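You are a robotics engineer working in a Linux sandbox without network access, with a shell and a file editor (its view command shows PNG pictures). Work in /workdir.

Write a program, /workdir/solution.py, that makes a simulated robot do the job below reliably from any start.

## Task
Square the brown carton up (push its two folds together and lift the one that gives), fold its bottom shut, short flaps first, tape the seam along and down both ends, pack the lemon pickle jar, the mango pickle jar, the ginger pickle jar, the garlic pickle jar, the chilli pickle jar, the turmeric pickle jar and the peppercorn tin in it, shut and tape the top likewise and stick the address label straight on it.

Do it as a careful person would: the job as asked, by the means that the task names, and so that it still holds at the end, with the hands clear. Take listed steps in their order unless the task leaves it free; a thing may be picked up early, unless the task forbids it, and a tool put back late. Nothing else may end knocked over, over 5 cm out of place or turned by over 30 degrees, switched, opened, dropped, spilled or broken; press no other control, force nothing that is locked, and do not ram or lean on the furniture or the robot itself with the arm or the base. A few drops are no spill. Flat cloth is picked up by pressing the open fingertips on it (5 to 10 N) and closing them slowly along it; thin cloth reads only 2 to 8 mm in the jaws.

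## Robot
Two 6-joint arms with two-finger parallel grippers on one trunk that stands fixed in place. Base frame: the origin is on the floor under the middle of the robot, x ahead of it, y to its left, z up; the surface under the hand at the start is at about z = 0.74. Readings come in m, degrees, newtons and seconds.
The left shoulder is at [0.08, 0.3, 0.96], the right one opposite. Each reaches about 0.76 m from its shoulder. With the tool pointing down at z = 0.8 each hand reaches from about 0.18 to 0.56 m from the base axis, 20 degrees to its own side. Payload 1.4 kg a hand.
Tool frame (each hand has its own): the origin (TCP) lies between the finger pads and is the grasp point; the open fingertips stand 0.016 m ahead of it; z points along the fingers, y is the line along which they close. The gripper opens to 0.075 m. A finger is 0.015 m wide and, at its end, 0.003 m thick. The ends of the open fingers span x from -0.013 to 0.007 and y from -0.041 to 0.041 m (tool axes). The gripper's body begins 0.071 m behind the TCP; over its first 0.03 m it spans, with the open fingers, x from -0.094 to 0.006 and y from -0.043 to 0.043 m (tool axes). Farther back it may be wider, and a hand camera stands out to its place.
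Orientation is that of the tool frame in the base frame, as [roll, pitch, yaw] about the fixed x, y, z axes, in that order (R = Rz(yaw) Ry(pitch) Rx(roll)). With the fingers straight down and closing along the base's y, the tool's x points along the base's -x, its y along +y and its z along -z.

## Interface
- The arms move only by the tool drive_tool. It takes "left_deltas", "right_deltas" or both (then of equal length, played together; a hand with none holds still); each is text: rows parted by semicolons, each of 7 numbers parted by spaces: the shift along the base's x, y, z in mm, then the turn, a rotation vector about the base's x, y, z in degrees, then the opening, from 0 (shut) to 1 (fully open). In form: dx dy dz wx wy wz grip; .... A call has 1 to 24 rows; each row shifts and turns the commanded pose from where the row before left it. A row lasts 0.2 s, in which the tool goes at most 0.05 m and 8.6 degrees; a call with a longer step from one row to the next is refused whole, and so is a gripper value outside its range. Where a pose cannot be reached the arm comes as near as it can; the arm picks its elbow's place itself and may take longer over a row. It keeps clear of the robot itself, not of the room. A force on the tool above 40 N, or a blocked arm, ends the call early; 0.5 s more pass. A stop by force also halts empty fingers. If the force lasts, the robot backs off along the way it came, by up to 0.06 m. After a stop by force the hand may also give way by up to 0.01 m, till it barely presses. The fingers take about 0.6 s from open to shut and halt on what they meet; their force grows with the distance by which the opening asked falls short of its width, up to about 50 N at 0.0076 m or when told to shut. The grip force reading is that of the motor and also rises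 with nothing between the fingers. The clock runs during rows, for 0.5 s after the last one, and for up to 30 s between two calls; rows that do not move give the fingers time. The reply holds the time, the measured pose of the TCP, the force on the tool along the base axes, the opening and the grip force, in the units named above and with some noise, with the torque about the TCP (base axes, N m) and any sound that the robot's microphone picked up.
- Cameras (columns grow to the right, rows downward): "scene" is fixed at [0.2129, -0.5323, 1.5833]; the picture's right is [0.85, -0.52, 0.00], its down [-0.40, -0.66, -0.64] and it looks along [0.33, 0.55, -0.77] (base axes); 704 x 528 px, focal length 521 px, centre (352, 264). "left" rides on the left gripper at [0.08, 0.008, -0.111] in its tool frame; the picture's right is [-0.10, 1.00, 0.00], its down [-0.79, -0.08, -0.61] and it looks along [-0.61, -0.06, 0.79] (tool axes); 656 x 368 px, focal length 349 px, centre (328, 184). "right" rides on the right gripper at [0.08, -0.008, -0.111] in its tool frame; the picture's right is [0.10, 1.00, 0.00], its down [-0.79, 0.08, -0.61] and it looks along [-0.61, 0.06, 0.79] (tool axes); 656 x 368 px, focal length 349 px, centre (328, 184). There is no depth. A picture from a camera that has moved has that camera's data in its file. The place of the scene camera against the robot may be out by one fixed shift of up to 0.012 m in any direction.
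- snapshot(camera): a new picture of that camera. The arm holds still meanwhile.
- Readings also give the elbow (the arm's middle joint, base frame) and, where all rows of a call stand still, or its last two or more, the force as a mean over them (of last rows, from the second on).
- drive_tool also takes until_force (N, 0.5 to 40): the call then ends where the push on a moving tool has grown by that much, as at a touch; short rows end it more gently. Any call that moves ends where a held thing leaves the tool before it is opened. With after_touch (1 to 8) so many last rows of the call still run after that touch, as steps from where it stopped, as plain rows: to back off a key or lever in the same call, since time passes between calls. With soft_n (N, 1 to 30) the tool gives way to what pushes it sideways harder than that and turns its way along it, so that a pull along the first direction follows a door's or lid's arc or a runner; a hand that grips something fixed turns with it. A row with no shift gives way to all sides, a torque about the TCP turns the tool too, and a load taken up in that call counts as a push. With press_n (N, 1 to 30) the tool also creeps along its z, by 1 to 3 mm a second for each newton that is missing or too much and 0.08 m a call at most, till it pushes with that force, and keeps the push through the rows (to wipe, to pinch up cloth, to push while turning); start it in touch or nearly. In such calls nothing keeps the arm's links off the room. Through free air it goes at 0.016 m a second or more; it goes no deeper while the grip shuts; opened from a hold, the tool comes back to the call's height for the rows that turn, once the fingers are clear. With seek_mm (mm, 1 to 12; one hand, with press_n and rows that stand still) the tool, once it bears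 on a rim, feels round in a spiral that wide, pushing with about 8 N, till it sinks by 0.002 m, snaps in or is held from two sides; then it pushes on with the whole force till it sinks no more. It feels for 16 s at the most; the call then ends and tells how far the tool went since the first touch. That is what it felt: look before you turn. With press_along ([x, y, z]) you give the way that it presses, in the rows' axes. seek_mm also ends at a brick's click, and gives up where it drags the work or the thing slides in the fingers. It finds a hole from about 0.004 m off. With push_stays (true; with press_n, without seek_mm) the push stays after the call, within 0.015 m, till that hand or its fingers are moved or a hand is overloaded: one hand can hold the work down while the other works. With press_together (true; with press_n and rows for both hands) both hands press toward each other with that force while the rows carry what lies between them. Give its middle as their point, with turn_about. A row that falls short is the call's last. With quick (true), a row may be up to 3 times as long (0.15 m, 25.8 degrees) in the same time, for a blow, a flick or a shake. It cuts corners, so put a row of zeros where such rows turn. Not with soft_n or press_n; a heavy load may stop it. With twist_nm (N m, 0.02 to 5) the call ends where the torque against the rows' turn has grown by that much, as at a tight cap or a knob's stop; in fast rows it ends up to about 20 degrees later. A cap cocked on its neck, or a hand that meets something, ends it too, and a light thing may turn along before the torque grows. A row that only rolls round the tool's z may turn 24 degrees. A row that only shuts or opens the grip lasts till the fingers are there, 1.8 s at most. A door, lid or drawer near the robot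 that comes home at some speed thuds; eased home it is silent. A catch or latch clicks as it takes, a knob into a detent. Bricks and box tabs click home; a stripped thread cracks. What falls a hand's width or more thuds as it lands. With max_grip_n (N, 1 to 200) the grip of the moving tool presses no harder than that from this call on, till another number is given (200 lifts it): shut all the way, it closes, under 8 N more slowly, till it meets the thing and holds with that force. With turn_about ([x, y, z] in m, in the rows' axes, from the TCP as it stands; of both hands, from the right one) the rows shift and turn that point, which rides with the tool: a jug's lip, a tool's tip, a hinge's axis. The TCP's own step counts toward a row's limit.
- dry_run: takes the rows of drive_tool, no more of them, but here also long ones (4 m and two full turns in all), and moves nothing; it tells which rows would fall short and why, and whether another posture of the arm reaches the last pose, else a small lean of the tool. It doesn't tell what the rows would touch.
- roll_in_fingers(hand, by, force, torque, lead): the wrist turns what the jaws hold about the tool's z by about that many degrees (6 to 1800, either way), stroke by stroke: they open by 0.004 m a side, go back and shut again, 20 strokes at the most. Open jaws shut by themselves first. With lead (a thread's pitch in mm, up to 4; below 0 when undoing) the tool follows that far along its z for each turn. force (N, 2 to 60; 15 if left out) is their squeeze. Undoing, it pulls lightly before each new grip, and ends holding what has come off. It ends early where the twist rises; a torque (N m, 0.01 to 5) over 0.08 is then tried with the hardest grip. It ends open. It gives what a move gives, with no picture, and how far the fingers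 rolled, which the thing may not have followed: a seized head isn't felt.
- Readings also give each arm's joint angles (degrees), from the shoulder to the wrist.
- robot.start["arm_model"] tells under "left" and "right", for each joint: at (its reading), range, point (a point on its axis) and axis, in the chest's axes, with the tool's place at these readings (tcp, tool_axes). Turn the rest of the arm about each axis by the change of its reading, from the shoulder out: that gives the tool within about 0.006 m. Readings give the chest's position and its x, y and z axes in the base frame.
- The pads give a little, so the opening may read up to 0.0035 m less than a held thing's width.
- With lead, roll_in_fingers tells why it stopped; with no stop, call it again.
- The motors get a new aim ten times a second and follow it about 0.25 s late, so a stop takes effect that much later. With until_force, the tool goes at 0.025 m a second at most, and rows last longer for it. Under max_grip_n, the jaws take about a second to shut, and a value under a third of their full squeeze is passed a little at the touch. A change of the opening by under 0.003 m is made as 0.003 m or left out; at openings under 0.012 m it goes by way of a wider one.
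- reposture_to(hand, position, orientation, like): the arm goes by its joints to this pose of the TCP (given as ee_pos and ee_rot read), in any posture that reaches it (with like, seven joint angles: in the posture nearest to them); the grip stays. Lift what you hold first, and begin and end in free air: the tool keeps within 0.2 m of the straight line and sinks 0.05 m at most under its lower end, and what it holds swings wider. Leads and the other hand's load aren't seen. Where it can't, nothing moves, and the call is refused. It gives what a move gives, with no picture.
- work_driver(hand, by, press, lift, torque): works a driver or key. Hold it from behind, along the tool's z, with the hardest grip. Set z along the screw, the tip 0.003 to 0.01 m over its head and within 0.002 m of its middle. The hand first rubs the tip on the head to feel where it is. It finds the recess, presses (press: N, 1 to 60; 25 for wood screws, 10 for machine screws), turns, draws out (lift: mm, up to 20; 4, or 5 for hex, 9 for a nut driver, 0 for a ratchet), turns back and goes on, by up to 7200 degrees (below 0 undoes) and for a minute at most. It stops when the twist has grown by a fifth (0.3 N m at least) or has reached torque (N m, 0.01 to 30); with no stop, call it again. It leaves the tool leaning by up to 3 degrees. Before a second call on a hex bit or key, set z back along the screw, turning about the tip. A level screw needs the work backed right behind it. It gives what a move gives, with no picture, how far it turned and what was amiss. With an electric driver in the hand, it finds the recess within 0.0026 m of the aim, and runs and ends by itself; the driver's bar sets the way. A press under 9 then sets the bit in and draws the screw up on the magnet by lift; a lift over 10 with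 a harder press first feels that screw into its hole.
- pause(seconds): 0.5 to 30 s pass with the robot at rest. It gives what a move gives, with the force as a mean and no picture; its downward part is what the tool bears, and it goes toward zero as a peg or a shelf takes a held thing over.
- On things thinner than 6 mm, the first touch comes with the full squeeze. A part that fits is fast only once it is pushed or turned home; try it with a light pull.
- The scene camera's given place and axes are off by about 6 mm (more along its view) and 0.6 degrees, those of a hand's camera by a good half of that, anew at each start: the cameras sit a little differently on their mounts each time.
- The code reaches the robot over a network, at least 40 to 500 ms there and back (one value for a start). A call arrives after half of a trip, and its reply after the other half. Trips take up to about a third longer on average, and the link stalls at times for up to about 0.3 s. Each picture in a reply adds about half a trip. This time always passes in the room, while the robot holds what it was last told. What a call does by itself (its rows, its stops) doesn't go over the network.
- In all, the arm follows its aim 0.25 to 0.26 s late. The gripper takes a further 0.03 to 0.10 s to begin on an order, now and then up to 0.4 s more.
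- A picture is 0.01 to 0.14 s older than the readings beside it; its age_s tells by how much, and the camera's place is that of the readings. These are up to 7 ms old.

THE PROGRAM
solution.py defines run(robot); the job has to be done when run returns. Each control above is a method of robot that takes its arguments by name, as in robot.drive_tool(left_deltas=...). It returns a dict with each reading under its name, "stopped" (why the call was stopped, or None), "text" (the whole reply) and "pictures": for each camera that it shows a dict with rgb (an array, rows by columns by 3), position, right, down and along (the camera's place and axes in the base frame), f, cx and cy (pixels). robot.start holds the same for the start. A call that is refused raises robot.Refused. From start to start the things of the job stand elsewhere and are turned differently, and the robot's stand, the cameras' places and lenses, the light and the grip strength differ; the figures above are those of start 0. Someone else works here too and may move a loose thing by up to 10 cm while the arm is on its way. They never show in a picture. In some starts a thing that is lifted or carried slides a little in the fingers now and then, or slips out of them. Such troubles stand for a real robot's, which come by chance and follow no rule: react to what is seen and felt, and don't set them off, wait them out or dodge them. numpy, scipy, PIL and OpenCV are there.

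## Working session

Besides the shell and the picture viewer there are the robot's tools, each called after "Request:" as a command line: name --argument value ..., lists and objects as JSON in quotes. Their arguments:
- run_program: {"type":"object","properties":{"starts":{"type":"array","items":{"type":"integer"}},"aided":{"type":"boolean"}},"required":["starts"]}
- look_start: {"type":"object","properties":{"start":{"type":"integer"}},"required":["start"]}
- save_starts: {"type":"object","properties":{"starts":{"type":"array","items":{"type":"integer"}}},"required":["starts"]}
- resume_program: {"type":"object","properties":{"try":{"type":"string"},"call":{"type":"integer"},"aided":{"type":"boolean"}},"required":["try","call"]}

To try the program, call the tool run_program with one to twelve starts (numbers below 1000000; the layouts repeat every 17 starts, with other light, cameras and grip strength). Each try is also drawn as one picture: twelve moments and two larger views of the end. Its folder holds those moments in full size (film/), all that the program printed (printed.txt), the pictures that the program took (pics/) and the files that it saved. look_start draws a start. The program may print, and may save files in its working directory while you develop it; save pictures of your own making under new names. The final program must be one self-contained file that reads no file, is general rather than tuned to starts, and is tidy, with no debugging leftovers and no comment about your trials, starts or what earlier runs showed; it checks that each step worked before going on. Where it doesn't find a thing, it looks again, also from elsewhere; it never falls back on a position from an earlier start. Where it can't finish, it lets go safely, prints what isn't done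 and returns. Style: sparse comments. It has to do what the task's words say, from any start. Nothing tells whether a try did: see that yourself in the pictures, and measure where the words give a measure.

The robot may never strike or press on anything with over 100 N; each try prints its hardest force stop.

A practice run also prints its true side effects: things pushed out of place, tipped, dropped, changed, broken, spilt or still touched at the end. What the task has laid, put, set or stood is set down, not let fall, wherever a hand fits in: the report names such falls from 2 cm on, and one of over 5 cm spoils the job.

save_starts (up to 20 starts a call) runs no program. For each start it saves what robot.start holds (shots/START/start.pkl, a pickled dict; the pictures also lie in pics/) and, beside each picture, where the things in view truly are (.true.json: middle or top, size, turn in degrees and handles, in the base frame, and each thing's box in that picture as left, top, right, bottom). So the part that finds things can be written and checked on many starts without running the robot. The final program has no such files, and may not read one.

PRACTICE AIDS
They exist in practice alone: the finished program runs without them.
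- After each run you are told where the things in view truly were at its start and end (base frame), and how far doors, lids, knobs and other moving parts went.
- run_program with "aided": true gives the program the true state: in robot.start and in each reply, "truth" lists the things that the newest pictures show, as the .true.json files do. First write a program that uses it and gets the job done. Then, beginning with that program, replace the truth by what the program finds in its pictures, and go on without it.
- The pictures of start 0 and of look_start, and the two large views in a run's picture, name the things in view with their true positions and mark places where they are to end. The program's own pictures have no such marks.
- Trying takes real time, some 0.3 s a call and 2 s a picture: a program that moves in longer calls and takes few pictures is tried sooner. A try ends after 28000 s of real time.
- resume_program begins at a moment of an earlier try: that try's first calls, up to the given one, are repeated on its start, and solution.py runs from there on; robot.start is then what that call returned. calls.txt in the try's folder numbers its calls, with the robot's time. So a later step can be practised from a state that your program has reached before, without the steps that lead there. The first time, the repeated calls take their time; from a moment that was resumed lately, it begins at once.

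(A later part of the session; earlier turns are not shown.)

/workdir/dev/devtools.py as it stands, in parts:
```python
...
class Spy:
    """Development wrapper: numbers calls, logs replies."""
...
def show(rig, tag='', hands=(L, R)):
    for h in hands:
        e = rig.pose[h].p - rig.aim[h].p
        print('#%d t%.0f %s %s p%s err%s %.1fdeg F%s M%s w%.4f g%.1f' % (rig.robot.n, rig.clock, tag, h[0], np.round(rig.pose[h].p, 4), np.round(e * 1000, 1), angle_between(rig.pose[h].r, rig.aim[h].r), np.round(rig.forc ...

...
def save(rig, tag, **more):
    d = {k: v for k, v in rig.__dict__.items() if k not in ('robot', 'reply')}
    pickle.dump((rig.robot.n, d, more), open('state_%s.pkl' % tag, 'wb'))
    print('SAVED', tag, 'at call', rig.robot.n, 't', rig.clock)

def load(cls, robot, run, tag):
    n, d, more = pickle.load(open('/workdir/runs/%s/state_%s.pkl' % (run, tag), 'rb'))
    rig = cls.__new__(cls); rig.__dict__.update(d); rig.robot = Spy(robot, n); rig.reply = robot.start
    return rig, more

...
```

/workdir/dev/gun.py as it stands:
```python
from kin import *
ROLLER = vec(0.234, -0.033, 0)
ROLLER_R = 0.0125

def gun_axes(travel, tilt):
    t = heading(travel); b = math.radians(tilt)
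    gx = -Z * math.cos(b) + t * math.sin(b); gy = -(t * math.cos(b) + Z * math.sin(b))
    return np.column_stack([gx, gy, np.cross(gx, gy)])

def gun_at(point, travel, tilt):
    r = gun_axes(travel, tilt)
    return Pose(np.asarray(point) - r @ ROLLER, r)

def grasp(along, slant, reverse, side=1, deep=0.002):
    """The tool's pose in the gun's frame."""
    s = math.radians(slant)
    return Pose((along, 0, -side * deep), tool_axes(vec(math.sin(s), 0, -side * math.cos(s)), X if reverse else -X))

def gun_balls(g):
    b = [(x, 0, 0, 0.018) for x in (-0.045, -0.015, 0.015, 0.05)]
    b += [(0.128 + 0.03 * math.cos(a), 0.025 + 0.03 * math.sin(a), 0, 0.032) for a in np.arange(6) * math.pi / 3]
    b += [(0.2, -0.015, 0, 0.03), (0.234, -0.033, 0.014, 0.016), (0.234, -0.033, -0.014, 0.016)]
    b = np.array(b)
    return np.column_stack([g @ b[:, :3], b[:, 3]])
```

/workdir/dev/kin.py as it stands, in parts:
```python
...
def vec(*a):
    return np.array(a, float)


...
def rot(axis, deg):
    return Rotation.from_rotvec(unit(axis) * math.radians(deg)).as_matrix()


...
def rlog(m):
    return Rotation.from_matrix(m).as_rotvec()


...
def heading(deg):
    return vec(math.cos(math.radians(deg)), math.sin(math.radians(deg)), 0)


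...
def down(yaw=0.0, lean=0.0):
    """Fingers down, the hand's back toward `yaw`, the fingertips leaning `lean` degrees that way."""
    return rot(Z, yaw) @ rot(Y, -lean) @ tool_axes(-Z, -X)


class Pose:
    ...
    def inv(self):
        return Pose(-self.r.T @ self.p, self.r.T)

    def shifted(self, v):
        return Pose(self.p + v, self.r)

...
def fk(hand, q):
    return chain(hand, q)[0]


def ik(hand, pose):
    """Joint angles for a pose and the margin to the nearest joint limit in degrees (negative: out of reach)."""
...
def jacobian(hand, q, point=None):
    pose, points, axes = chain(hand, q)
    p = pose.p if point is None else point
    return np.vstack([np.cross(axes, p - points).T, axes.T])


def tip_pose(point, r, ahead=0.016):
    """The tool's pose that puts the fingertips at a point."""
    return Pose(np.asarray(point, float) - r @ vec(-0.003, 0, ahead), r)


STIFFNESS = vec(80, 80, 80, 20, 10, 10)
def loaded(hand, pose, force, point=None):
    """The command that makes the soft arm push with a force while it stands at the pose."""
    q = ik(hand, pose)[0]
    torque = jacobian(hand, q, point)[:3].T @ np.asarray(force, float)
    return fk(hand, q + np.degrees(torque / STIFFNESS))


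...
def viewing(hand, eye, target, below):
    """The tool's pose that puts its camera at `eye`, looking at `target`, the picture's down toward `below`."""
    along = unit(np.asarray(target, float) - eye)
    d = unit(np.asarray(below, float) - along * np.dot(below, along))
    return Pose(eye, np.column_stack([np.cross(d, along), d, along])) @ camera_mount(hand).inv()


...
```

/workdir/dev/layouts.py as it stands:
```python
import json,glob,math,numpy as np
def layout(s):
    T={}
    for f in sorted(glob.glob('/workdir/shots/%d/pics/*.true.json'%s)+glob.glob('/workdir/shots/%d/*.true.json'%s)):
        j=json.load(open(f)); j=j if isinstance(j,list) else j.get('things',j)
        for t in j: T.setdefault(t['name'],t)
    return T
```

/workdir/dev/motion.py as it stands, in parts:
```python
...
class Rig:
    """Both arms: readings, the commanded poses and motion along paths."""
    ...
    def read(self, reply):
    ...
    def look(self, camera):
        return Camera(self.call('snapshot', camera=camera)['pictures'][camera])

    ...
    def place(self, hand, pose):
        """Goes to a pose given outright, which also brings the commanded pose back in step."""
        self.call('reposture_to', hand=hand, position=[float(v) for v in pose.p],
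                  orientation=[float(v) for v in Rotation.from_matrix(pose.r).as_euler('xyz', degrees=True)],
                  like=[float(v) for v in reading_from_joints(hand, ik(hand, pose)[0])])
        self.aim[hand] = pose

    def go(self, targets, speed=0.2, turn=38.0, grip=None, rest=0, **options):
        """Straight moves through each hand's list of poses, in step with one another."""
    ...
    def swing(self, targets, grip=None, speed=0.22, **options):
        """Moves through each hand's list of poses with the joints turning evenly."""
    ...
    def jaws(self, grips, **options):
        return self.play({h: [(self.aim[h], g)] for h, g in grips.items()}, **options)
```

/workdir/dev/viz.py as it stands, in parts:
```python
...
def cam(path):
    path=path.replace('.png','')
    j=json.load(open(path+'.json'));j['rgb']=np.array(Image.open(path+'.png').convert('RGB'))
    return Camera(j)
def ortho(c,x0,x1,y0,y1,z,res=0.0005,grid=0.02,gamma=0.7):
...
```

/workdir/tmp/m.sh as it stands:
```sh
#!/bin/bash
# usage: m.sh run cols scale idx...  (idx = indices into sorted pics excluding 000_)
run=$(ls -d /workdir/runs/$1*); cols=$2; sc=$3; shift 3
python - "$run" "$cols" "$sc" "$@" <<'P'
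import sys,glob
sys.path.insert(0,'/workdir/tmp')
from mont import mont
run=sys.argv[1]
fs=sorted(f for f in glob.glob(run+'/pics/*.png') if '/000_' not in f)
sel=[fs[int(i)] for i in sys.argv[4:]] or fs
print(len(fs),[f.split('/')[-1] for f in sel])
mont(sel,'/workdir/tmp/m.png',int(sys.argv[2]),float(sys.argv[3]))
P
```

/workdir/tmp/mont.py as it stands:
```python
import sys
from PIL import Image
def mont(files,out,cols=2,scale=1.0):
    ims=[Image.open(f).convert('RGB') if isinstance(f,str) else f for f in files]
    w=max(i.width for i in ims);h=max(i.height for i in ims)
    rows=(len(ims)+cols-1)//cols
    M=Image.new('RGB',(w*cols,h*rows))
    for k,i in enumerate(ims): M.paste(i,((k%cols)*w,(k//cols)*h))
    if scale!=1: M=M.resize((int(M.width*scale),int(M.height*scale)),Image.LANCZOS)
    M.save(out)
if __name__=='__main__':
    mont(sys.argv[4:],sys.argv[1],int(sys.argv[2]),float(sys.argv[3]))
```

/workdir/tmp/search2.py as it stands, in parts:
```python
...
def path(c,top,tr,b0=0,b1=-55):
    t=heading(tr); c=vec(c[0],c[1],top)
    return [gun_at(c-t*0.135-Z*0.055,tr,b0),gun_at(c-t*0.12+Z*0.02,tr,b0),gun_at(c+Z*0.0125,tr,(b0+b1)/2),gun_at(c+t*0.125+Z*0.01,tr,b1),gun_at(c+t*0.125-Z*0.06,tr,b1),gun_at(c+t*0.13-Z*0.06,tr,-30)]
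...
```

```bash
cd /workdir; cat > solution.py <<'P'
import sys; sys.path.insert(0,'/workdir/dev')
from motion import *
from gun import *
from devtools import *
def gt(g,tag,cam='scene'):
    g.look(cam); t=g.robot.seen.get('red tape gun'); print(tag,{k:v for k,v in (t or {}).items() if k not in('name','box')}, [n for n in g.robot.seen if 'tape' in n])
def run(robot):
    g=Rig(Spy(robot))
    g.place(L,viewing(L,vec(0.36,0.1,1.0),vec(0.45,-0.3,0.8),-Z) if ik(L,viewing(L,vec(0.36,0.1,1.0),vec(0.45,-0.3,0.8),-Z))[1]>0 else g.pose[L])
    G=Pose((0.34,-0.387,0.769)); N=grasp(0.015,0,0,deep=0.008)
    g.place(R,(G@N).shifted((0,0,0.08))); gt(g,'lying',R)
    g.go({R:G@N},rest=2); show(g,'at',[R])
    g.jaws({R:0}); show(g,'shut',[R])
    g.go({R:(G@N).shifted((0,0,0.05))},speed=0.08,rest=3); show(g,'lifted',[R]); gt(g,'lifted',R); gt(g,'lifted')
    G2=Pose((0.40,-0.45,0.769),rot(Z,66))
    g.go({R:[(G2@N).shifted((0,0,0.05))]},rest=1)
    g.go({R:[(G2@N).shifted((0,0,0.003))]},speed=0.06,rest=2); show(g,'down',[R])
    g.jaws({R:0.7}); g.go({R:(G2@N).shifted((0,0,0.07))}); gt(g,'turned',R)
    V=grasp(0.05,20,1,deep=0.008)
    print(ik(R,G2@V),ik(R,(G2@V).shifted((0,0,0.07))))
    g.swing({R:(G2@V).shifted((0,0,0.07))}); gt(g,'pre',R)
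    save(g,'pre')
    g.go({R:G2@V},rest=2); show(g,'at',[R]); g.jaws({R:0}); show(g,'shut',[R]); gt(g,'shut')
    g.go({R:(G2@V).shifted((0,0,0.12))},speed=0.1,rest=3); show(g,'lifted',[R]); gt(g,'lifted')
    save(g,'lifted')
    T=gun_at(vec(0.45,-0.17,0.84),115,-20)@V
    g.swing({R:T}); g.go({R:T},rest=3); show(g,'upright',[R]); gt(g,'upright'); gt(g,'upright',R)
    save(g,'upright')
P
```

```text
(no output)
```

Request:
run_program --starts '[6]' --aided true

```text
start 6: the program ran to its end; ended at 37 s after 24 calls; force stops 0; side effects: pc gun is still touched; picture: runs/021_start6/film.png
truly, at the start (base frame, m): brown carton middle [0.435, 0.03, 0.742], turned -90.0 degrees; lemon pickle jar middle [0.26, 0.24, 0.775], turned -124.0 degrees; brown carton inside top [0.393, 0.03, 0.823], turned -90.0 degrees; mango pickle jar middle [0.376, 0.186, 0.775], turned -51.0 degrees; ginger pickle jar middle [0.609, 0.344, 0.775], turned -44.0 degrees; garlic pickle jar middle [0.402, 0.403, 0.775], turned 85.0 degrees; chilli pickle jar middle [0.565, 0.22, 0.775], turned 149.0 degrees; turmeric pickle jar middle [0.604, 0.131, 0.775], turned -24.0 degrees; peppercorn tin middle [0.643, 0.263, 0.766], turned 78.0 degrees; address label middle [0.65, -0.31, 0.815], turned -90.0 degrees; brown carton back bottom flap middle [0.346, -0.13, 0.751], turned to 0.0 degrees (shut 90.0, open 0.0); brown carton front bottom flap middle [0.346, 0.03, 0.742], turned to 0.0 degrees (shut 90.0, open 0.0); brown carton left bottom flap middle [0.35, 0.06, 0.748], turned to 0.0 degrees (shut 90.0, open 0.0); brown carton right bottom flap middle [0.35, -0.16, 0.745], turned to -0.0 degrees (shut 90.0, open 0.0); brown carton back wall middle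 [0.435, -0.13, 0.751], turned to 178.0 degrees (shut 90.0, open 0.0); brown carton left wall middle [0.435, 0.06, 0.748], turned to 2.0 degrees (shut 90.0, open 0.0)
truly, at the end (base frame, m): brown carton middle [0.435, 0.03, 0.742], turned -90.0 degrees; lemon pickle jar middle [0.26, 0.24, 0.775], turned -124.0 degrees; brown carton inside top [0.393, 0.03, 0.823], turned -90.0 degrees; mango pickle jar middle [0.376, 0.186, 0.775], turned -51.0 degrees; ginger pickle jar middle [0.609, 0.344, 0.775], turned -44.0 degrees; garlic pickle jar middle [0.402, 0.403, 0.775], turned 85.0 degrees; chilli pickle jar middle [0.565, 0.22, 0.775], turned 149.0 degrees; turmeric pickle jar middle [0.604, 0.131, 0.775], turned -24.0 degrees; peppercorn tin middle [0.643, 0.263, 0.766], turned 78.0 degrees; address label middle [0.65, -0.31, 0.815], turned -90.0 degrees; red tape gun middle [0.44, -0.171, 0.946], turned -86.0 degrees; brown carton back wall middle [0.435, -0.13, 0.751], turned to 178.0 degrees (shut 90.0, open 0.0); brown carton right wall middle [0.435, -0.16, 0.745], turned to 2.0 degrees (shut 90.0, open 0.0); brown carton back bottom flap middle [0.346, -0.13, 0.751], turned to 0.0 degrees (shut 90.0, open 0.0); brown carton back top flap middle [0.524, -0.13, 0.751], turned to 0.0 degrees (shut 90.0, open 0.0); brown carton right bottom flap middle [0.35, -0.16, 0.745], turned to -0.0 degrees (shut 90.0, open 0.0)
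truly, parts that move: brown carton back bottom flap turns from 90 (shut) to 0 (open) degrees: 0 at the start, 0 to 0 on the way, 0 at the end; brown carton front bottom flap turns from 90 (shut) to 0 (open) degrees: 0 at the start, 0 to 0 on the way, 0 at the end; brown carton left bottom flap turns from 90 (shut) to 0 (open) degrees: 0 at the start, 0 to 0 on the way, 0 at the end; brown carton right bottom flap turns from 90 (shut) to 0 (open) degrees: -0 at the start, -0 to -0 on the way, -0 at the end; brown carton back wall turns from 90 (shut) to 0 (open) degrees: 178 at the start, 178 to 178 on the way, 178 at the end; brown carton left wall turns from 90 (shut) to 0 (open) degrees: 2 at the start, 2 to 2 on the way, 2 at the end; brown carton right wall turns from 90 (shut) to 0 (open) degrees: 2 at the start, 2 to 2 on the way, 2 at the end; brown carton right top flap turns from 90 (shut) to 0 (open) degrees: -0 at the start, -0 to -0 on the way, -0 at the end
 0.06  0.04] w0.0217 g58.5
#6 t9 lifted r p[ 0.34   -0.385   0.7989] err[-15.    2.  -12.1] 3.4deg F[ 0.1  0.2 -6.4] M[-0.08  0.36  0.03] w0.0217 g58.5
lifted {'centre': [0.418, -0.369, 0.797], 'size': [0.307, 0.125, 0.058], 'yaw': -4.0, 'tilt': 5, 'foot_top_z': [0.755, 0.839], 'handles': [[0.324, -0.38, 0.803]]} ['red tape gun']
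lifted {'centre': [0.418, -0.369, 0.797], 'size': [0.307, 0.125, 0.058], 'yaw': -4.0, 'tilt': 5, 'foot_top_z': [0.755, 0.839], 'handles': [[0.324, -0.38, 0.803]]} ['red tape gun']
#10 t14 down r p[ 0.4034 -0.4379  0.7672] err[-2.7 -1.6  3.2] 1.1deg F[-1.8  0.9  2.1] M[-0.22 -0.06  0.04] w0.0217 g58.4
turned {'centre': [0.422, -0.361, 0.769], 'size': [0.307, 0.125, 0.058], 'yaw': 62.0, 'tilt': 0, 'foot_top_z': [0.74, 0.798], 'handles': [[0.392, -0.451, 0.769]]} ['red tape gun']
(array([-31.203 ,  42.7099, 105.8844,  34.0187,  19.8355,  82.3401]), np.float64(35.65994718178287)) (array([-31.203 ,  33.2302, 102.8035,  46.5792,  19.8355,  82.3401]), np.float64(35.65994718178287))
pre {'centre': [0.422, -0.361, 0.769], 'size': [0.307, 0.125, 0.058], 'yaw': 62.0, 'tilt': 0, 'foot_top_z': [0.74, 0.798], 'handles': [[0.392, -0.451, 0.769]]} ['red tape gun']
SAVED pre at call 15 t 22.3
#16 t24 at r p[ 0.4224 -0.4057  0.7666] err[ 2.1 -1.4  5.6] 1.3deg F[-0.1  0.1  1.6] M[-0.04  0.03  0.02] w0.0527 g0.1
#17 t26 shut r p[ 0.4217 -0.4041  0.7662] err[1.4 0.2 5.2] 0.7deg F[-1.2  0.6  2.8] M[-0.2  -0.12  0.01] w0.0220 g59.2
shut {'centre': [0.429, -0.363, 0.77], 'size': [0.307, 0.125, 0.058], 'yaw': 63.0, 'tilt': 2, 'foot_top_z': [0.738, 0.802], 'handles': [[0.401, -0.454, 0.769]]} ['red tape gun']
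#19 t28 lifted r p[ 0.4144 -0.4056  0.8612] err[ -5.9  -1.3 -19.8] 2.9deg F[ 0.5  0.2 -6. ] M[-0.2  -0.06  0.02] w0.0220 g58.8
lifted {'centre': [0.422, -0.366, 0.862], 'size': [0.307, 0.125, 0.058], 'yaw': 63.0, 'tilt': 5, 'foot_top_z': [0.823, 0.901], 'handles': [[0.394, -0.457, 0.864]]} ['red tape gun']
SAVED lifted at call 20 t 28.5
#22 t36 upright r p[ 0.4328 -0.1413  0.9902] err[-11.   -3.6 -34. ] 7.2deg F[ 3.   1.2 -3.2] M[ 0.13  0.11 -0.01] w0.0217 g59.1
upright {'centre': [0.44, -0.171, 0.946], 'size': [0.307, 0.125, 0.058], 'yaw': -86.0, 'tilt': 84, 'foot_top_z': [0.78, 1.113], 'handles': [[0.431, -0.131, 1.032]]} ['red tape gun']
upright {'centre': [0.44, -0.171, 0.946], 'size': [0.307, 0.125, 0.058], 'yaw': -86.0, 'tilt': 84, 'foot_top_z': [0.78, 1.113], 'handles': [[0.431, -0.131, 1.032]]} ['red tape gun']
SAVED upright at call 24 t 36.0
```

```bash
cd /workdir; head -c 700 runs/021_start6/printed.txt; bash tmp/m.sh 021 3 0.75 0 1 2 3 4 5 6 7 8
```

```text
lying {'centre': [0.433, -0.37, 0.769], 'size': [0.307, 0.125, 0.058], 'yaw': 0.0, 'tilt': 0, 'foot_top_z': [0.74, 0.798], 'handles': [[0.34, -0.387, 0.769]]} ['red tape gun']
#4 t4 at r p[ 0.3573 -0.3909  0.766 ] err[ 2.3 -3.9  5. ] 1.2deg F[0.3 0.3 1.4] M[-0.08  0.06 -0.01] w0.0750 g0.1
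#5 t6 shut r p[ 0.3567 -0.3898  0.7652] err[ 1.7 -2.8  4.2] 0.9deg F[-1.2  1.4  2.7] M[-0.21  0.06  0.04] w0.0217 g58.5
#6 t9 lifted r p[ 0.34   -0.385   0.7989] err[-15.    2.  -12.1] 3.4deg F[ 0.1  0.2 -6.4] M[-0.08  0.36  0.03] w0.0217 g58.5
lifted {'centre': [0.418, -0.369, 0.797], 'size': [0.307, 0.125, 0.058], 'yaw': -4.0, 'tilt': 5, 'foot_top_z': [0.755, 0.839], 'handles': [[0.324, -0.38, 0.803]]} ['9 ['003_right.png', '008_right.png', '009_scene.png', '015_right.png', '018_right.png', '021_scene.png', '023_scene.png', '027_scene.png', '028_right.png']
```

View /workdir/tmp/m.png

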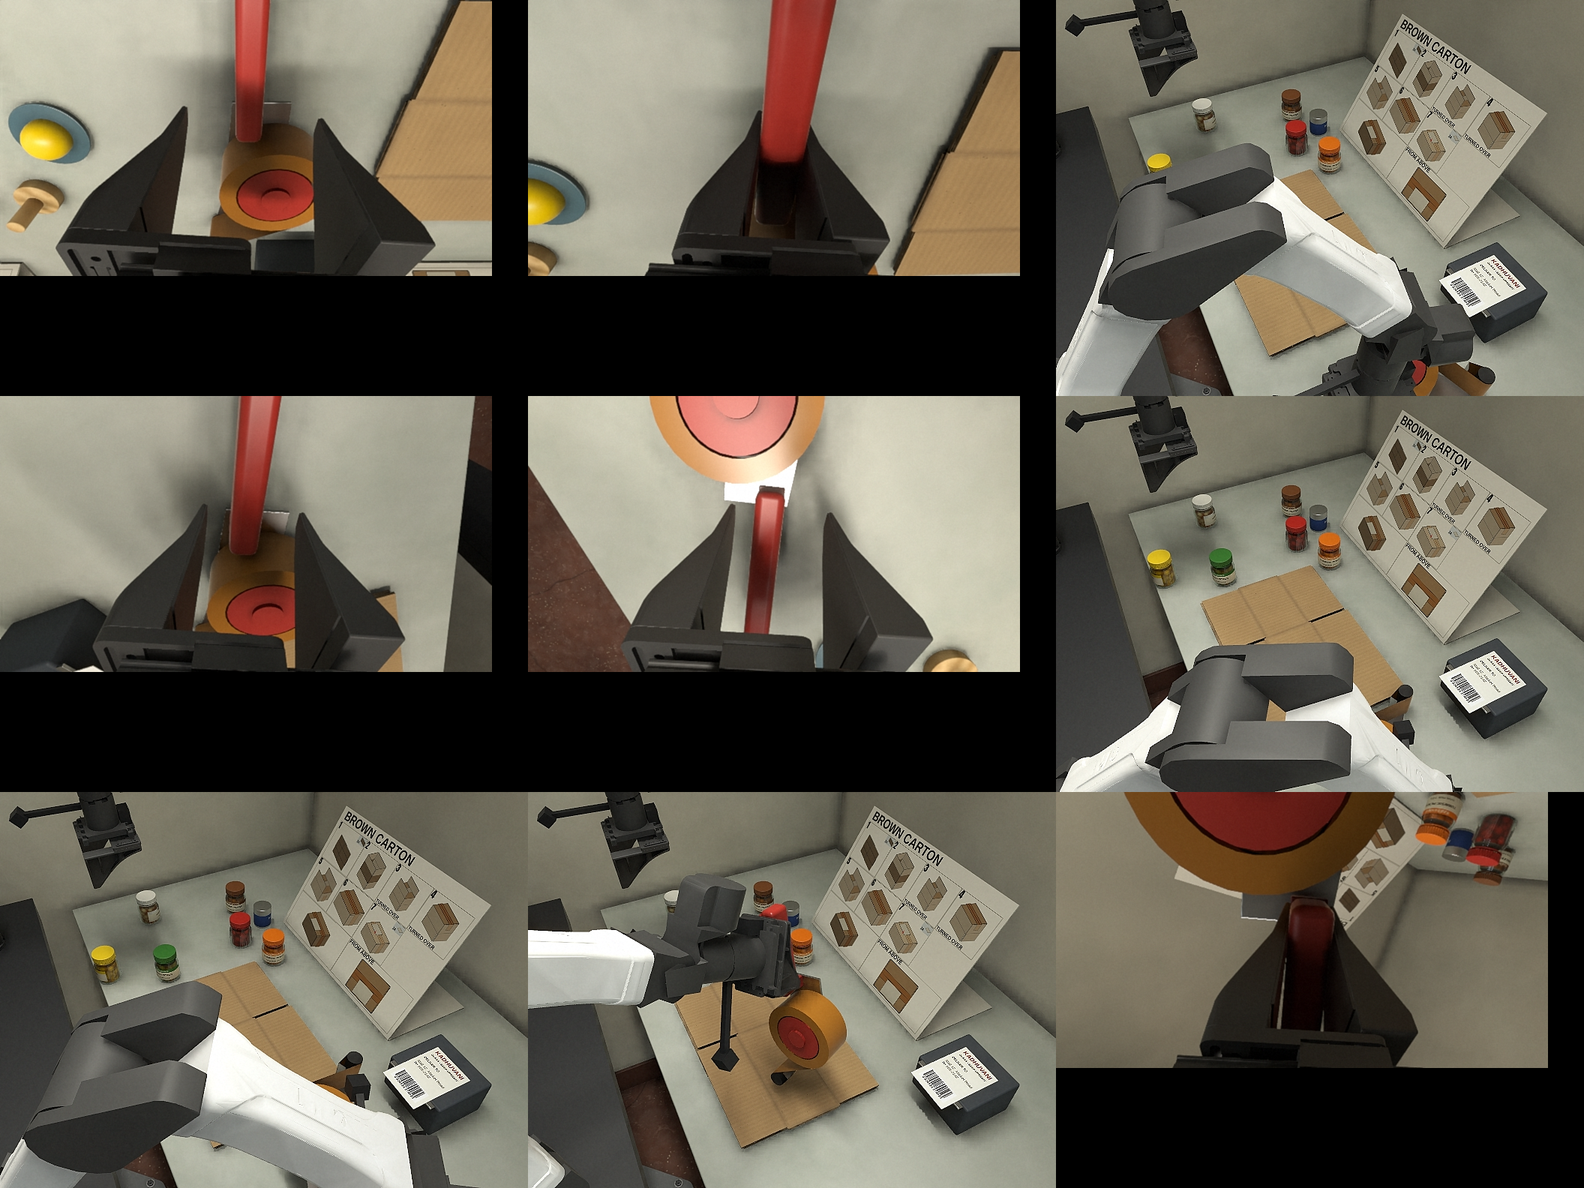

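```bash
cd /workdir; cat > solution.py <<'P'
import sys; sys.path.insert(0,'/workdir/dev')
from motion import *
from gun import *
from devtools import *
V=grasp(0.05,20,1,deep=0.003)
def cmd(G,F=(0,0,0)):
    pose=G@V; q=ik(R,pose)[0]
    tq=jacobian(R,q,G@vec(0.115,0.015,0))[:3].T@vec(0,0,4.0)+jacobian(R,q,G@ROLLER)[:3].T@np.asarray(F,float)
    return fk(R,q+np.degrees(tq/STIFFNESS))
def st(g,tag,G,cam=L):
    g.look(cam); t=g.robot.seen.get('red tape gun',{}); m=g.pose[R]@V.inv()
    print('#%d'%g.robot.n,tag,'roller',np.round(m@ROLLER,3),'err',np.round((m@ROLLER-G@ROLLER)*1000),'rot',np.round(np.degrees(rlog(m.r@G.r.T))),'F',np.round(g.force[R],1),t.get('foot_top_z'),[n for n in g.robot.seen if 'tape' in n and 'gun' not in n])
def run(robot):
    g,_=load(Rig,robot,'021_start6','upright')
    P=tip_pose(vec(0.40,0.11,0.752),down(-80,35))
    g.go({L:P.shifted((0,0,0.05))}); g.go({L:loaded(L,P,(0,0,-8))},speed=0.08,rest=1)
    t=heading(105); p=vec(0.49,-0.21,0.752+0.0125)
    G=gun_at(p+Z*0.02,105,-20); g.go({R:cmd(G)},speed=0.1,rest=3); st(g,'above',G)
    G=gun_at(p,105,-20); g.go({R:cmd(G,(0,0,-3))},speed=0.05,rest=3); st(g,'touch',G)
    save(g,'touch')
    for d in (0.04,0.08,0.12,0.16):
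        G=gun_at(p+t*d,105,-20); g.go({R:cmd(G,(0,0,-3))},speed=0.05,rest=2); st(g,'roll %.2f'%d,G)
    g.look('scene'); save(g,'rolled')
    G=gun_at(p+t*0.17+Z*0.03,105,-20); g.go({R:cmd(G)},speed=0.05,rest=2); st(g,'lift',G); g.look('scene')
    save(g,'lift')
P
```

```text
(no output)
```

Request:
resume_program --try "021_start6" --call 24 --aided true

```text
start 6: the program ran to its end; ended at 61 s after 18 calls; force stops 0; side effects: pc carton left bottom is still touched; pc gun is still touched; picture: runs/022_start6/film.png
truly, at the start (base frame, m): brown carton middle [0.435, 0.03, 0.742], turned -90.0 degrees; lemon pickle jar middle [0.26, 0.24, 0.775], turned -124.0 degrees; brown carton inside top [0.393, 0.03, 0.823], turned -90.0 degrees; mango pickle jar middle [0.376, 0.186, 0.775], turned -51.0 degrees; ginger pickle jar middle [0.609, 0.344, 0.775], turned -44.0 degrees; garlic pickle jar middle [0.402, 0.403, 0.775], turned 85.0 degrees; chilli pickle jar middle [0.565, 0.22, 0.775], turned 149.0 degrees; turmeric pickle jar middle [0.604, 0.131, 0.775], turned -24.0 degrees; peppercorn tin middle [0.643, 0.263, 0.766], turned 78.0 degrees; address label middle [0.65, -0.31, 0.815], turned -90.0 degrees; brown carton back bottom flap middle [0.346, -0.13, 0.751], turned to 0.0 degrees (shut 90.0, open 0.0); brown carton front bottom flap middle [0.346, 0.03, 0.742], turned to 0.0 degrees (shut 90.0, open 0.0); brown carton left bottom flap middle [0.35, 0.06, 0.748], turned to 0.0 degrees (shut 90.0, open 0.0); brown carton right bottom flap middle [0.35, -0.16, 0.745], turned to -0.0 degrees (shut 90.0, open 0.0); brown carton back wall middle [0.435, -0.13, 0.751], turned to 178.0 degrees (shut 90.0, open 0.0);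 brown carton left wall middle [0.435, 0.06, 0.748], turned to 2.0 degrees (shut 90.0, open 0.0)
truly, at the end (base frame, m): brown carton middle [0.435, 0.03, 0.742], turned -90.0 degrees; lemon pickle jar middle [0.26, 0.24, 0.775], turned -124.0 degrees; brown carton inside top [0.393, 0.03, 0.823], turned -90.0 degrees; mango pickle jar middle [0.376, 0.186, 0.775], turned -51.0 degrees; ginger pickle jar middle [0.609, 0.344, 0.775], turned -44.0 degrees; chilli pickle jar middle [0.565, 0.22, 0.775], turned 149.0 degrees; turmeric pickle jar middle [0.604, 0.131, 0.775], turned -24.0 degrees; peppercorn tin middle [0.643, 0.263, 0.766], turned 78.0 degrees; address label middle [0.65, -0.31, 0.815], turned -90.0 degrees; red tape gun middle [0.448, -0.052, 0.919], turned -78.0 degrees; brown carton left bottom flap middle [0.35, 0.06, 0.748], turned to 0.3 degrees (shut 90.0, open 0.0); brown carton left wall middle [0.435, 0.06, 0.748], turned to 2.0 degrees (shut 90.0, open 0.0); brown carton front bottom flap middle [0.346, 0.03, 0.742], turned to 0.0 degrees (shut 90.0, open 0.0); brown carton left top flap middle [0.52, 0.06, 0.748], turned to 0.0 degrees (shut 90.0, open 0.0); brown carton front top flap middle [0.524, 0.03, 0.742], turned to 0.0 degrees (shut 90.0, open 0.0); brown carton back wall middle [0.435, -0.13, 0.751], turned to 178.0 degrees (shut 90.0, open 0.0)
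truly, parts that move: brown carton back bottom flap turns from 90 (shut) to 0 (open) degrees: 0 at the start, 0 to 0 on the way, 0 at the end; brown carton front bottom flap turns from 90 (shut) to 0 (open) degrees: 0 at the start, 0 to 0 on the way, 0 at the end; brown carton left bottom flap turns from 90 (shut) to 0 (open) degrees: 0 at the start, 0 to 0.3 on the way, 0.3 at the end; brown carton right bottom flap turns from 90 (shut) to 0 (open) degrees: -0 at the start, -0 to -0 on the way, -0 at the end; brown carton back wall turns from 90 (shut) to 0 (open) degrees: 178 at the start, 178 to 178 on the way, 178 at the end; brown carton left wall turns from 90 (shut) to 0 (open) degrees: 2 at the start, 2 to 2 on the way, 2 at the end; brown carton right wall turns from 90 (shut) to 0 (open) degrees: 2 at the start, 2 to 2 on the way, 2 at the end; brown carton right top flap turns from 90 (shut) to 0 (open) degrees: -0 at the start, -0 to -0 on the way, -0 at the end
#28 above roller [ 0.479 -0.211  0.78 ] err [-11.  -1.  -4.] rot [-1.  2.  1.] F [-1.4 -0.2 -1.9] [0.756, 1.086] []
#30 touch roller [ 0.495 -0.206  0.772] err [5. 4. 8.] rot [ 0. -1.  0.] F [-0.3  0.2  2.6] [0.749, 1.081] []
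SAVED touch at call 30 t 47.0
#32 roll 0.04 roller [ 0.486 -0.177  0.773] err [ 6. -6.  8.] rot [-1. -2. -0.] F [-2.9 -2.7  1.8] [0.749, 1.082] []
#34 roll 0.08 roller [ 0.476 -0.135  0.772] err [ 7. -2.  8.] rot [-0. -2. -0.] F [-2.4 -3.2  0.3] [0.749, 1.082] []
#36 roll 0.12 roller [ 0.466 -0.098  0.772] err [ 7. -3.  8.] rot [ 0. -1. -0.] F [-2.  -4.1  0.1] [0.749, 1.082] []
#38 roll 0.16 roller [ 0.455 -0.06   0.772] err [ 7. -4.  8.] rot [-0. -1. -0.] F [-2.  -4.   0.3] [0.749, 1.082] []
SAVED rolled at call 39 t 57.3
#41 lift roller [ 0.437 -0.058  0.779] err [ -9. -12. -16.] rot [-3.  2.  1.] F [ 1.5  0.2 -7. ] [0.752, 1.085] []
SAVED lift at call 42 t 60.3
```

```bash
cd /workdir; bash tmp/m.sh 022 3 0.8 0 1 2 3 4 5 6 7 8
```

```text
10 ['030_right.png', '035_left.png', '038_left.png', '040_left.png', '043_left.png', '045_left.png', '048_left.png', '049_scene.png', '051_left.png']
```

View /workdir/tmp/m.png

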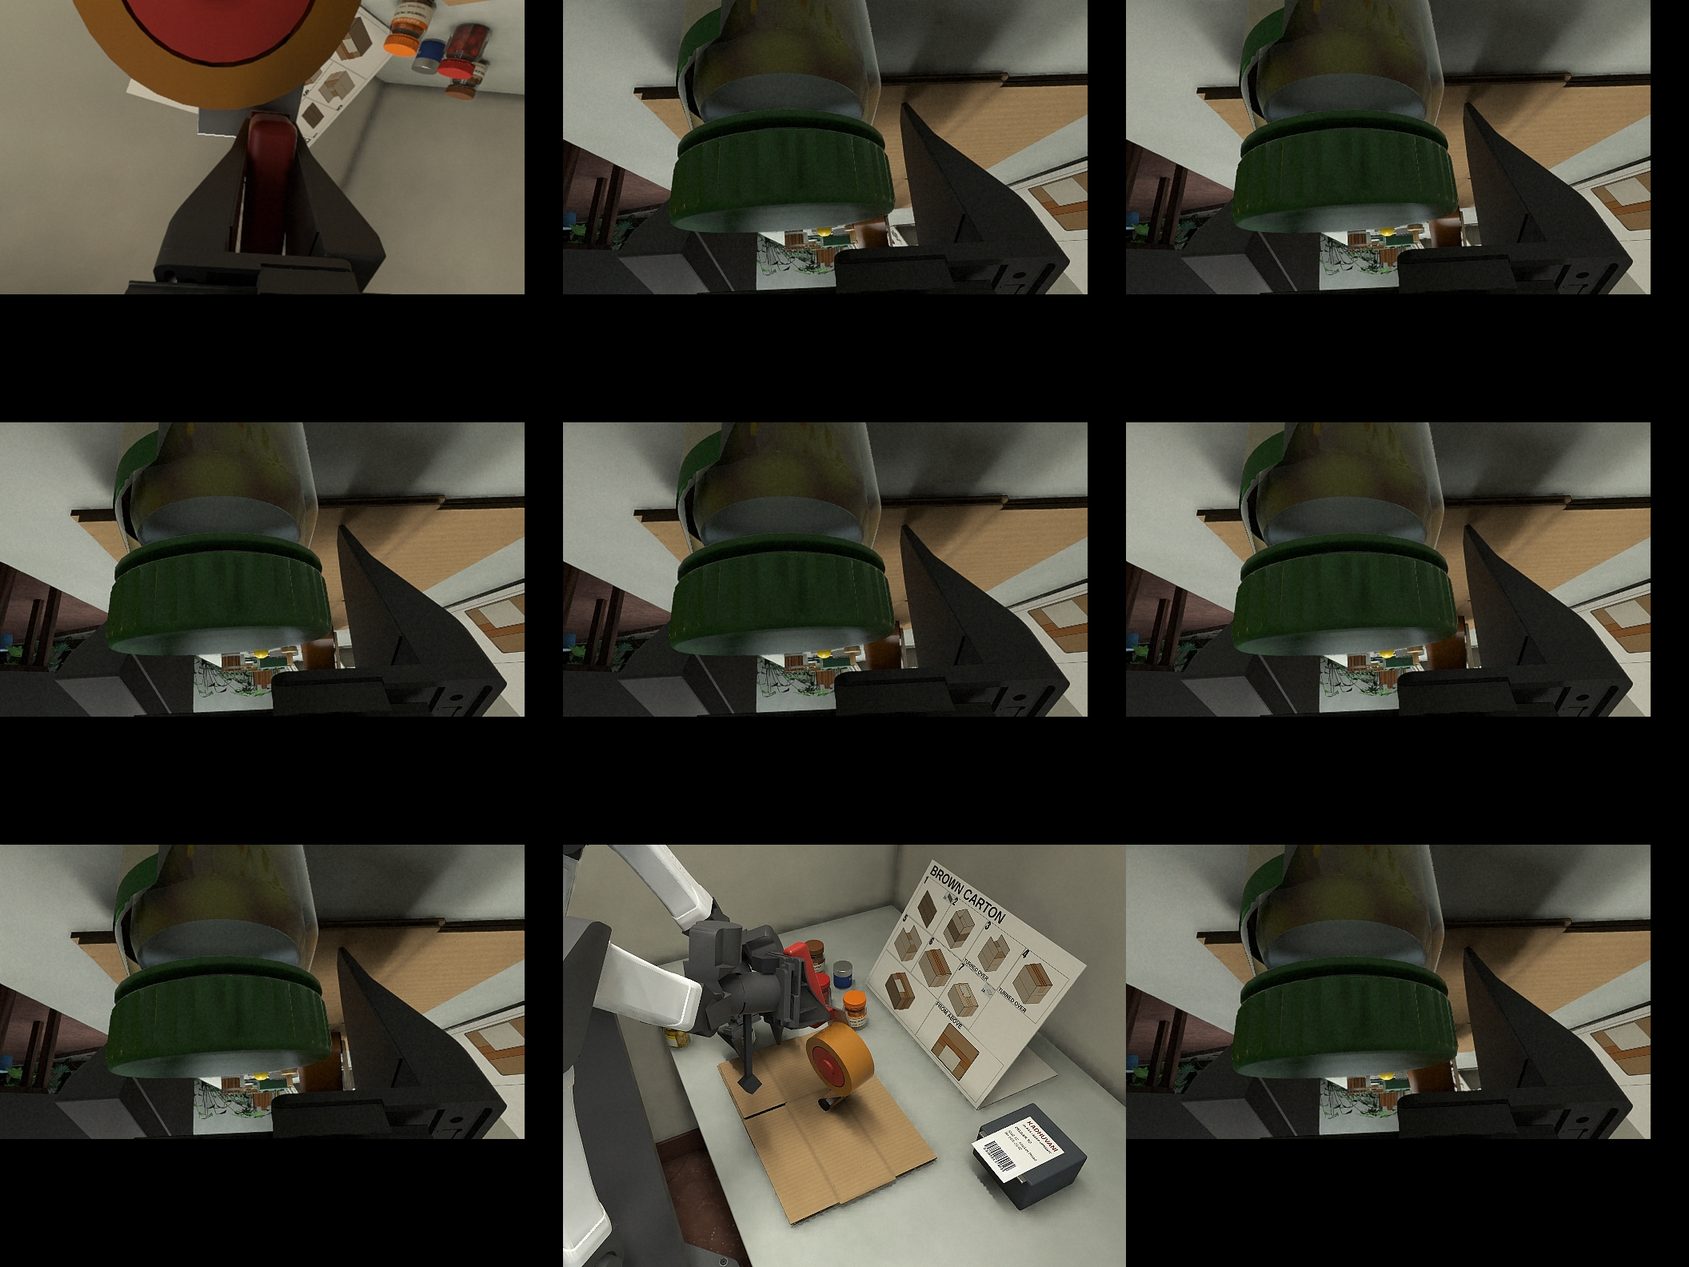

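```bash
cd /workdir; python - <<'P'
s=open('solution.py').read()
s=s[:s.index('def run')]+'''def run(robot):
    g,_=load(Rig,robot,'022_start6','touch')
    t=heading(105); p=vec(0.49,-0.21,0.752+0.0125)
    d=0
    for b,F,step in ((-20,9,0.04),(-20,16,0.04),(-50,9,0.04),(10,9,0.04)):
        G=gun_at(p+t*d,105,b); g.go({R:cmd(G,(0,0,-F))},speed=0.05,turn=20,rest=3)
        d+=step
        G=gun_at(p+t*d,105,b); g.go({R:cmd(G,(0,0,-F))},speed=0.05,rest=2); st(g,'b%d F%d'%(b,F),G,'scene')
    save(g,'rolled')
    G=gun_at(p+t*0.17+Z*0.05,105,-30); g.go({R:cmd(G)},speed=0.05,rest=2); st(g,'lift',G,'scene')
    save(g,'lift')
'''
open('solution.py','w').write(s)
P
```

```text
(no output)
```

Request:
resume_program --try "022_start6" --call 30 --aided true

```text
start 6: the program ran to its end; ended at 76 s after 14 calls; force stops 0; side effects: pc carton left bottom is still touched; pc gun is still touched; picture: runs/023_start6/film.png
truly, at the start (base frame, m): brown carton middle [0.435, 0.03, 0.742], turned -90.0 degrees; lemon pickle jar middle [0.26, 0.24, 0.775], turned -124.0 degrees; brown carton inside top [0.393, 0.03, 0.823], turned -90.0 degrees; mango pickle jar middle [0.376, 0.186, 0.775], turned -51.0 degrees; ginger pickle jar middle [0.609, 0.344, 0.775], turned -44.0 degrees; garlic pickle jar middle [0.402, 0.403, 0.775], turned 85.0 degrees; chilli pickle jar middle [0.565, 0.22, 0.775], turned 149.0 degrees; turmeric pickle jar middle [0.604, 0.131, 0.775], turned -24.0 degrees; peppercorn tin middle [0.643, 0.263, 0.766], turned 78.0 degrees; address label middle [0.65, -0.31, 0.815], turned -90.0 degrees; brown carton back bottom flap middle [0.346, -0.13, 0.751], turned to 0.0 degrees (shut 90.0, open 0.0); brown carton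 front bottom flap middle [0.346, 0.03, 0.742], turned to 0.0 degrees (shut 90.0, open 0.0); brown carton left bottom flap middle [0.35, 0.06, 0.748], turned to 0.0 degrees (shut 90.0, open 0.0); brown carton right bottom flap middle [0.35, -0.16, 0.745], turned to -0.0 degrees (shut 90.0, open 0.0); brown carton back wall middle [0.435, -0.13, 0.751], turned to 178.0 degrees (shut 90.0, open 0.0); brown carton left wall middle [0.435, 0.06, 0.748], turned to 2.0 degrees (shut 90.0, open 0.0)
truly, at the end (base frame, m): brown carton middle [0.435, 0.03, 0.742], turned -90.0 degrees; lemon pickle jar middle [0.26, 0.24, 0.775], turned -124.0 degrees; brown carton inside top [0.393, 0.03, 0.823], turned -90.0 degrees; mango pickle jar middle [0.376, 0.186, 0.775], turned -51.0 degrees; ginger pickle jar middle [0.609, 0.344, 0.775], turned -44.0 degrees; chilli pickle jar middle [0.565, 0.22, 0.775], turned 149.0 degrees; turmeric pickle jar middle [0.604, 0.131, 0.775], turned -24.0 degrees; peppercorn tin middle [0.643, 0.263, 0.766], turned 78.0 degrees; address label middle [0.65, -0.31, 0.815], turned -90.0 degrees; red tape gun middle [0.445, -0.024, 0.95], turned -71.0 degrees; brown carton left bottom flap middle [0.35, 0.06, 0.748], turned to 0.3 degrees (shut 90.0, open 0.0); brown carton left wall middle [0.435, 0.06, 0.748], turned to 2.0 degrees (shut 90.0, open 0.0); brown carton front bottom flap middle [0.346, 0.03, 0.742], turned to 0.0 degrees (shut 90.0, open 0.0); brown carton left top flap middle [0.52, 0.06, 0.748], turned to 0.0 degrees (shut 90.0, open 0.0); brown carton front top flap middle [0.524, 0.03, 0.742], turned to 0.1 degrees (shut 90.0, open 0.0); brown carton back wall middle [0.435, -0.13, 0.751], turned to 178.0 degrees (shut 90.0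, open 0.0)
truly, parts that move: brown carton back bottom flap turns from 90 (shut) to 0 (open) degrees: 0 at the start, 0 to 0 on the way, 0 at the end; brown carton front bottom flap turns from 90 (shut) to 0 (open) degrees: 0 at the start, 0 to 0 on the way, 0 at the end; brown carton left bottom flap turns from 90 (shut) to 0 (open) degrees: 0 at the start, 0 to 0.3 on the way, 0.3 at the end; brown carton right bottom flap turns from 90 (shut) to 0 (open) degrees: -0 at the start, -0 to -0 on the way, -0 at the end; brown carton back wall turns from 90 (shut) to 0 (open) degrees: 178 at the start, 178 to 178 on the way, 178 at the end; brown carton left wall turns from 90 (shut) to 0 (open) degrees: 2 at the start, 2 to 2 on the way, 2 at the end; brown carton right wall turns from 90 (shut) to 0 (open) degrees: 2 at the start, 2 to 2 on the way, 2 at the end; brown carton back top flap turns from 90 (shut) to 0 (open) degrees: 0 at the start, 0 to 0.4 on the way, 0.4 at the end
#33 b-20 F9 roller [ 0.488 -0.171  0.771] err [9. 0. 6.] rot [ 0. -2. -0.] F [-2.1 -2.7  4.6] [0.749, 1.082] []
#36 b-20 F16 roller [ 0.479 -0.133  0.768] err [10. -0.  4.] rot [ 1. -2. -0.] F [-1.6 -3.7  9.8] [0.748, 1.082] []
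#39 b-50 F9 roller [ 0.461 -0.104  0.774] err [  2. -10.   9.] rot [-1. -0. -0.] F [-0.6 -4.5  6.7] [0.747, 1.041] []
#42 b10 F9 roller [ 0.456 -0.061  0.764] err [ 7. -6. -1.] rot [-0. -1. -0.] F [-0.3 -1.6  3. ] [0.727, 1.057] []
SAVED rolled at call 42 t 70.8
#44 lift roller [ 0.441 -0.049  0.812] err [-5. -3. -3.] rot [-0.  1.  1.] F [-2.2 -4.7 -4.6] [0.785, 1.115] []
SAVED lift at call 44 t 76.0
```

```bash
cd /workdir; python - <<'P'
import sys,glob; sys.path.insert(0,'tmp')
from mont import mont
from PIL import Image
fs=sorted(glob.glob('runs/023_start6/pics/*scene.png'))[-5:]
mont([Image.open(f).crop((190,130,500,480)).resize((620,700),Image.LANCZOS) for f in fs],'tmp/m.png',3,0.8)
P
```

```text
(no output)
```

View /workdir/tmp/m.png

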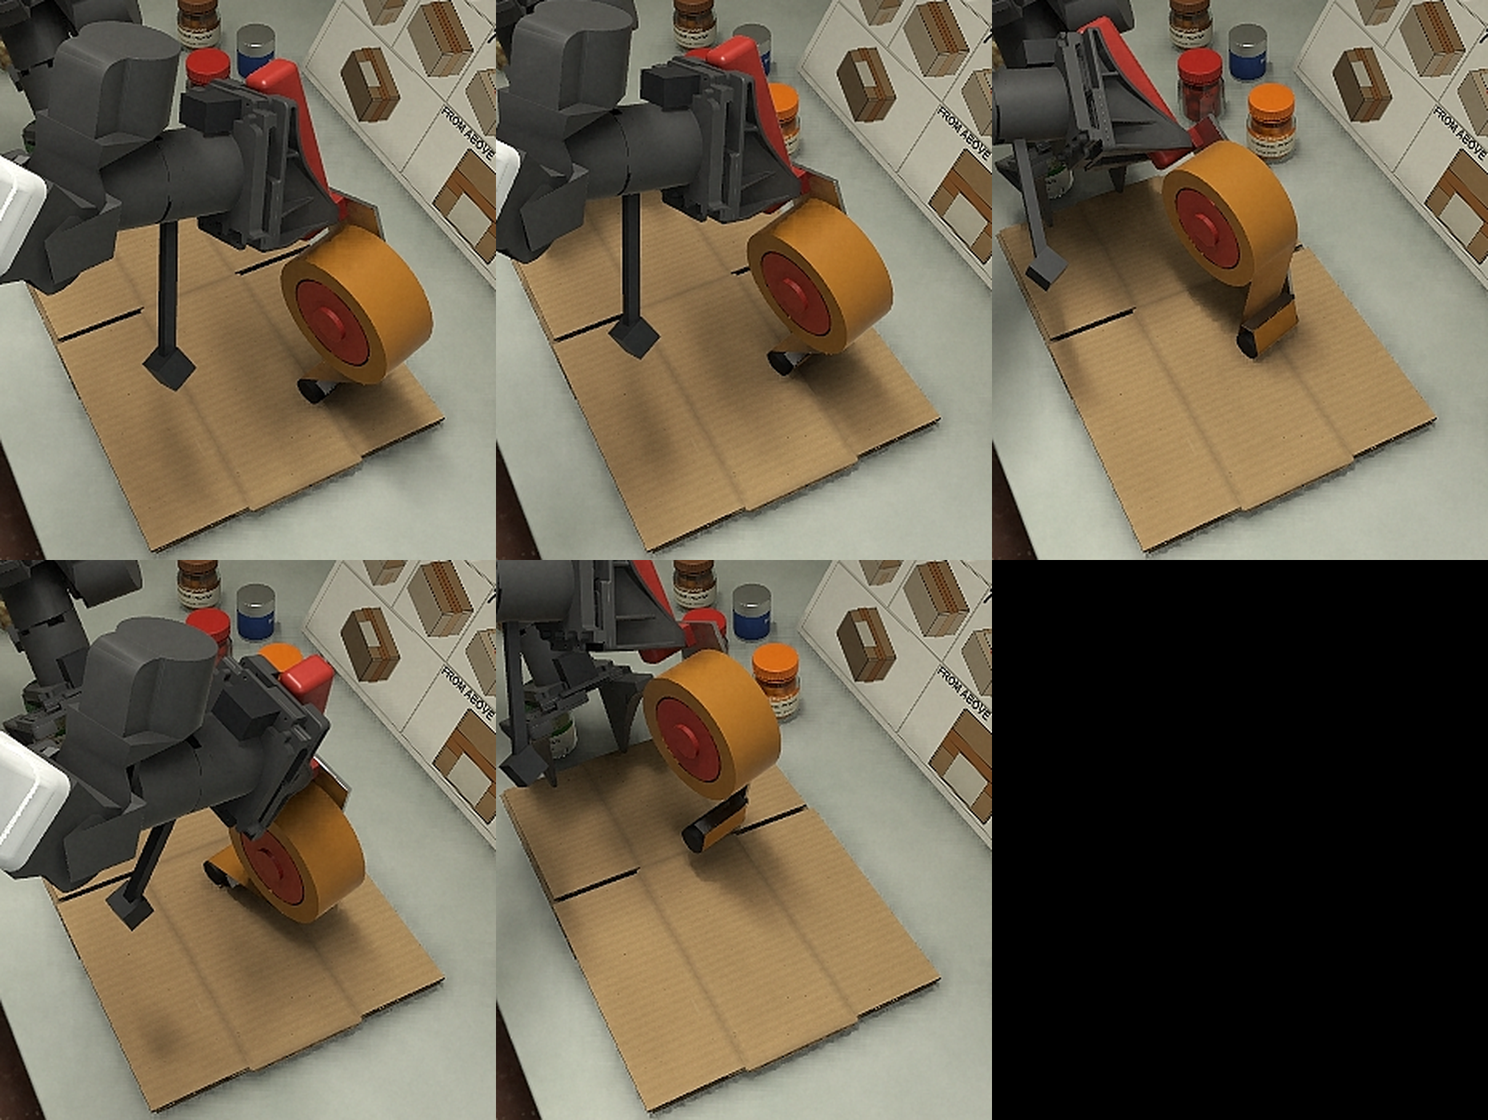

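```bash
cd /workdir; cat > tmp/lay.py <<'P'
import sys; sys.path.insert(0,'/workdir/dev')
from viz import *
from layouts import layout
ims=[]
for s in range(17):
    c=cam('/workdir/shots/%d/pics/000_scene'%s)
    im=ortho(c,0.1,0.9,-0.65,0.65,0.74,res=0.0028,grid=0.1)
    d=ImageDraw.Draw(im); T=layout(s)
    for n,t in T.items():
        if 'jar' in n or 'tin' in n:
            x,y=t['centre'][:2]; u,v=(0.65-y)/0.0028,(0.9-x)/0.0028; d.ellipse([u-9,v-9,u+9,v+9],outline=(255,0,255))
    d.text((200,5),str(s),fill=(255,255,0))
    ims.append(im)
mont(ims,'/workdir/tmp/m.png',4,1.0)
P
python tmp/lay.py
```

```text
(no output)
```

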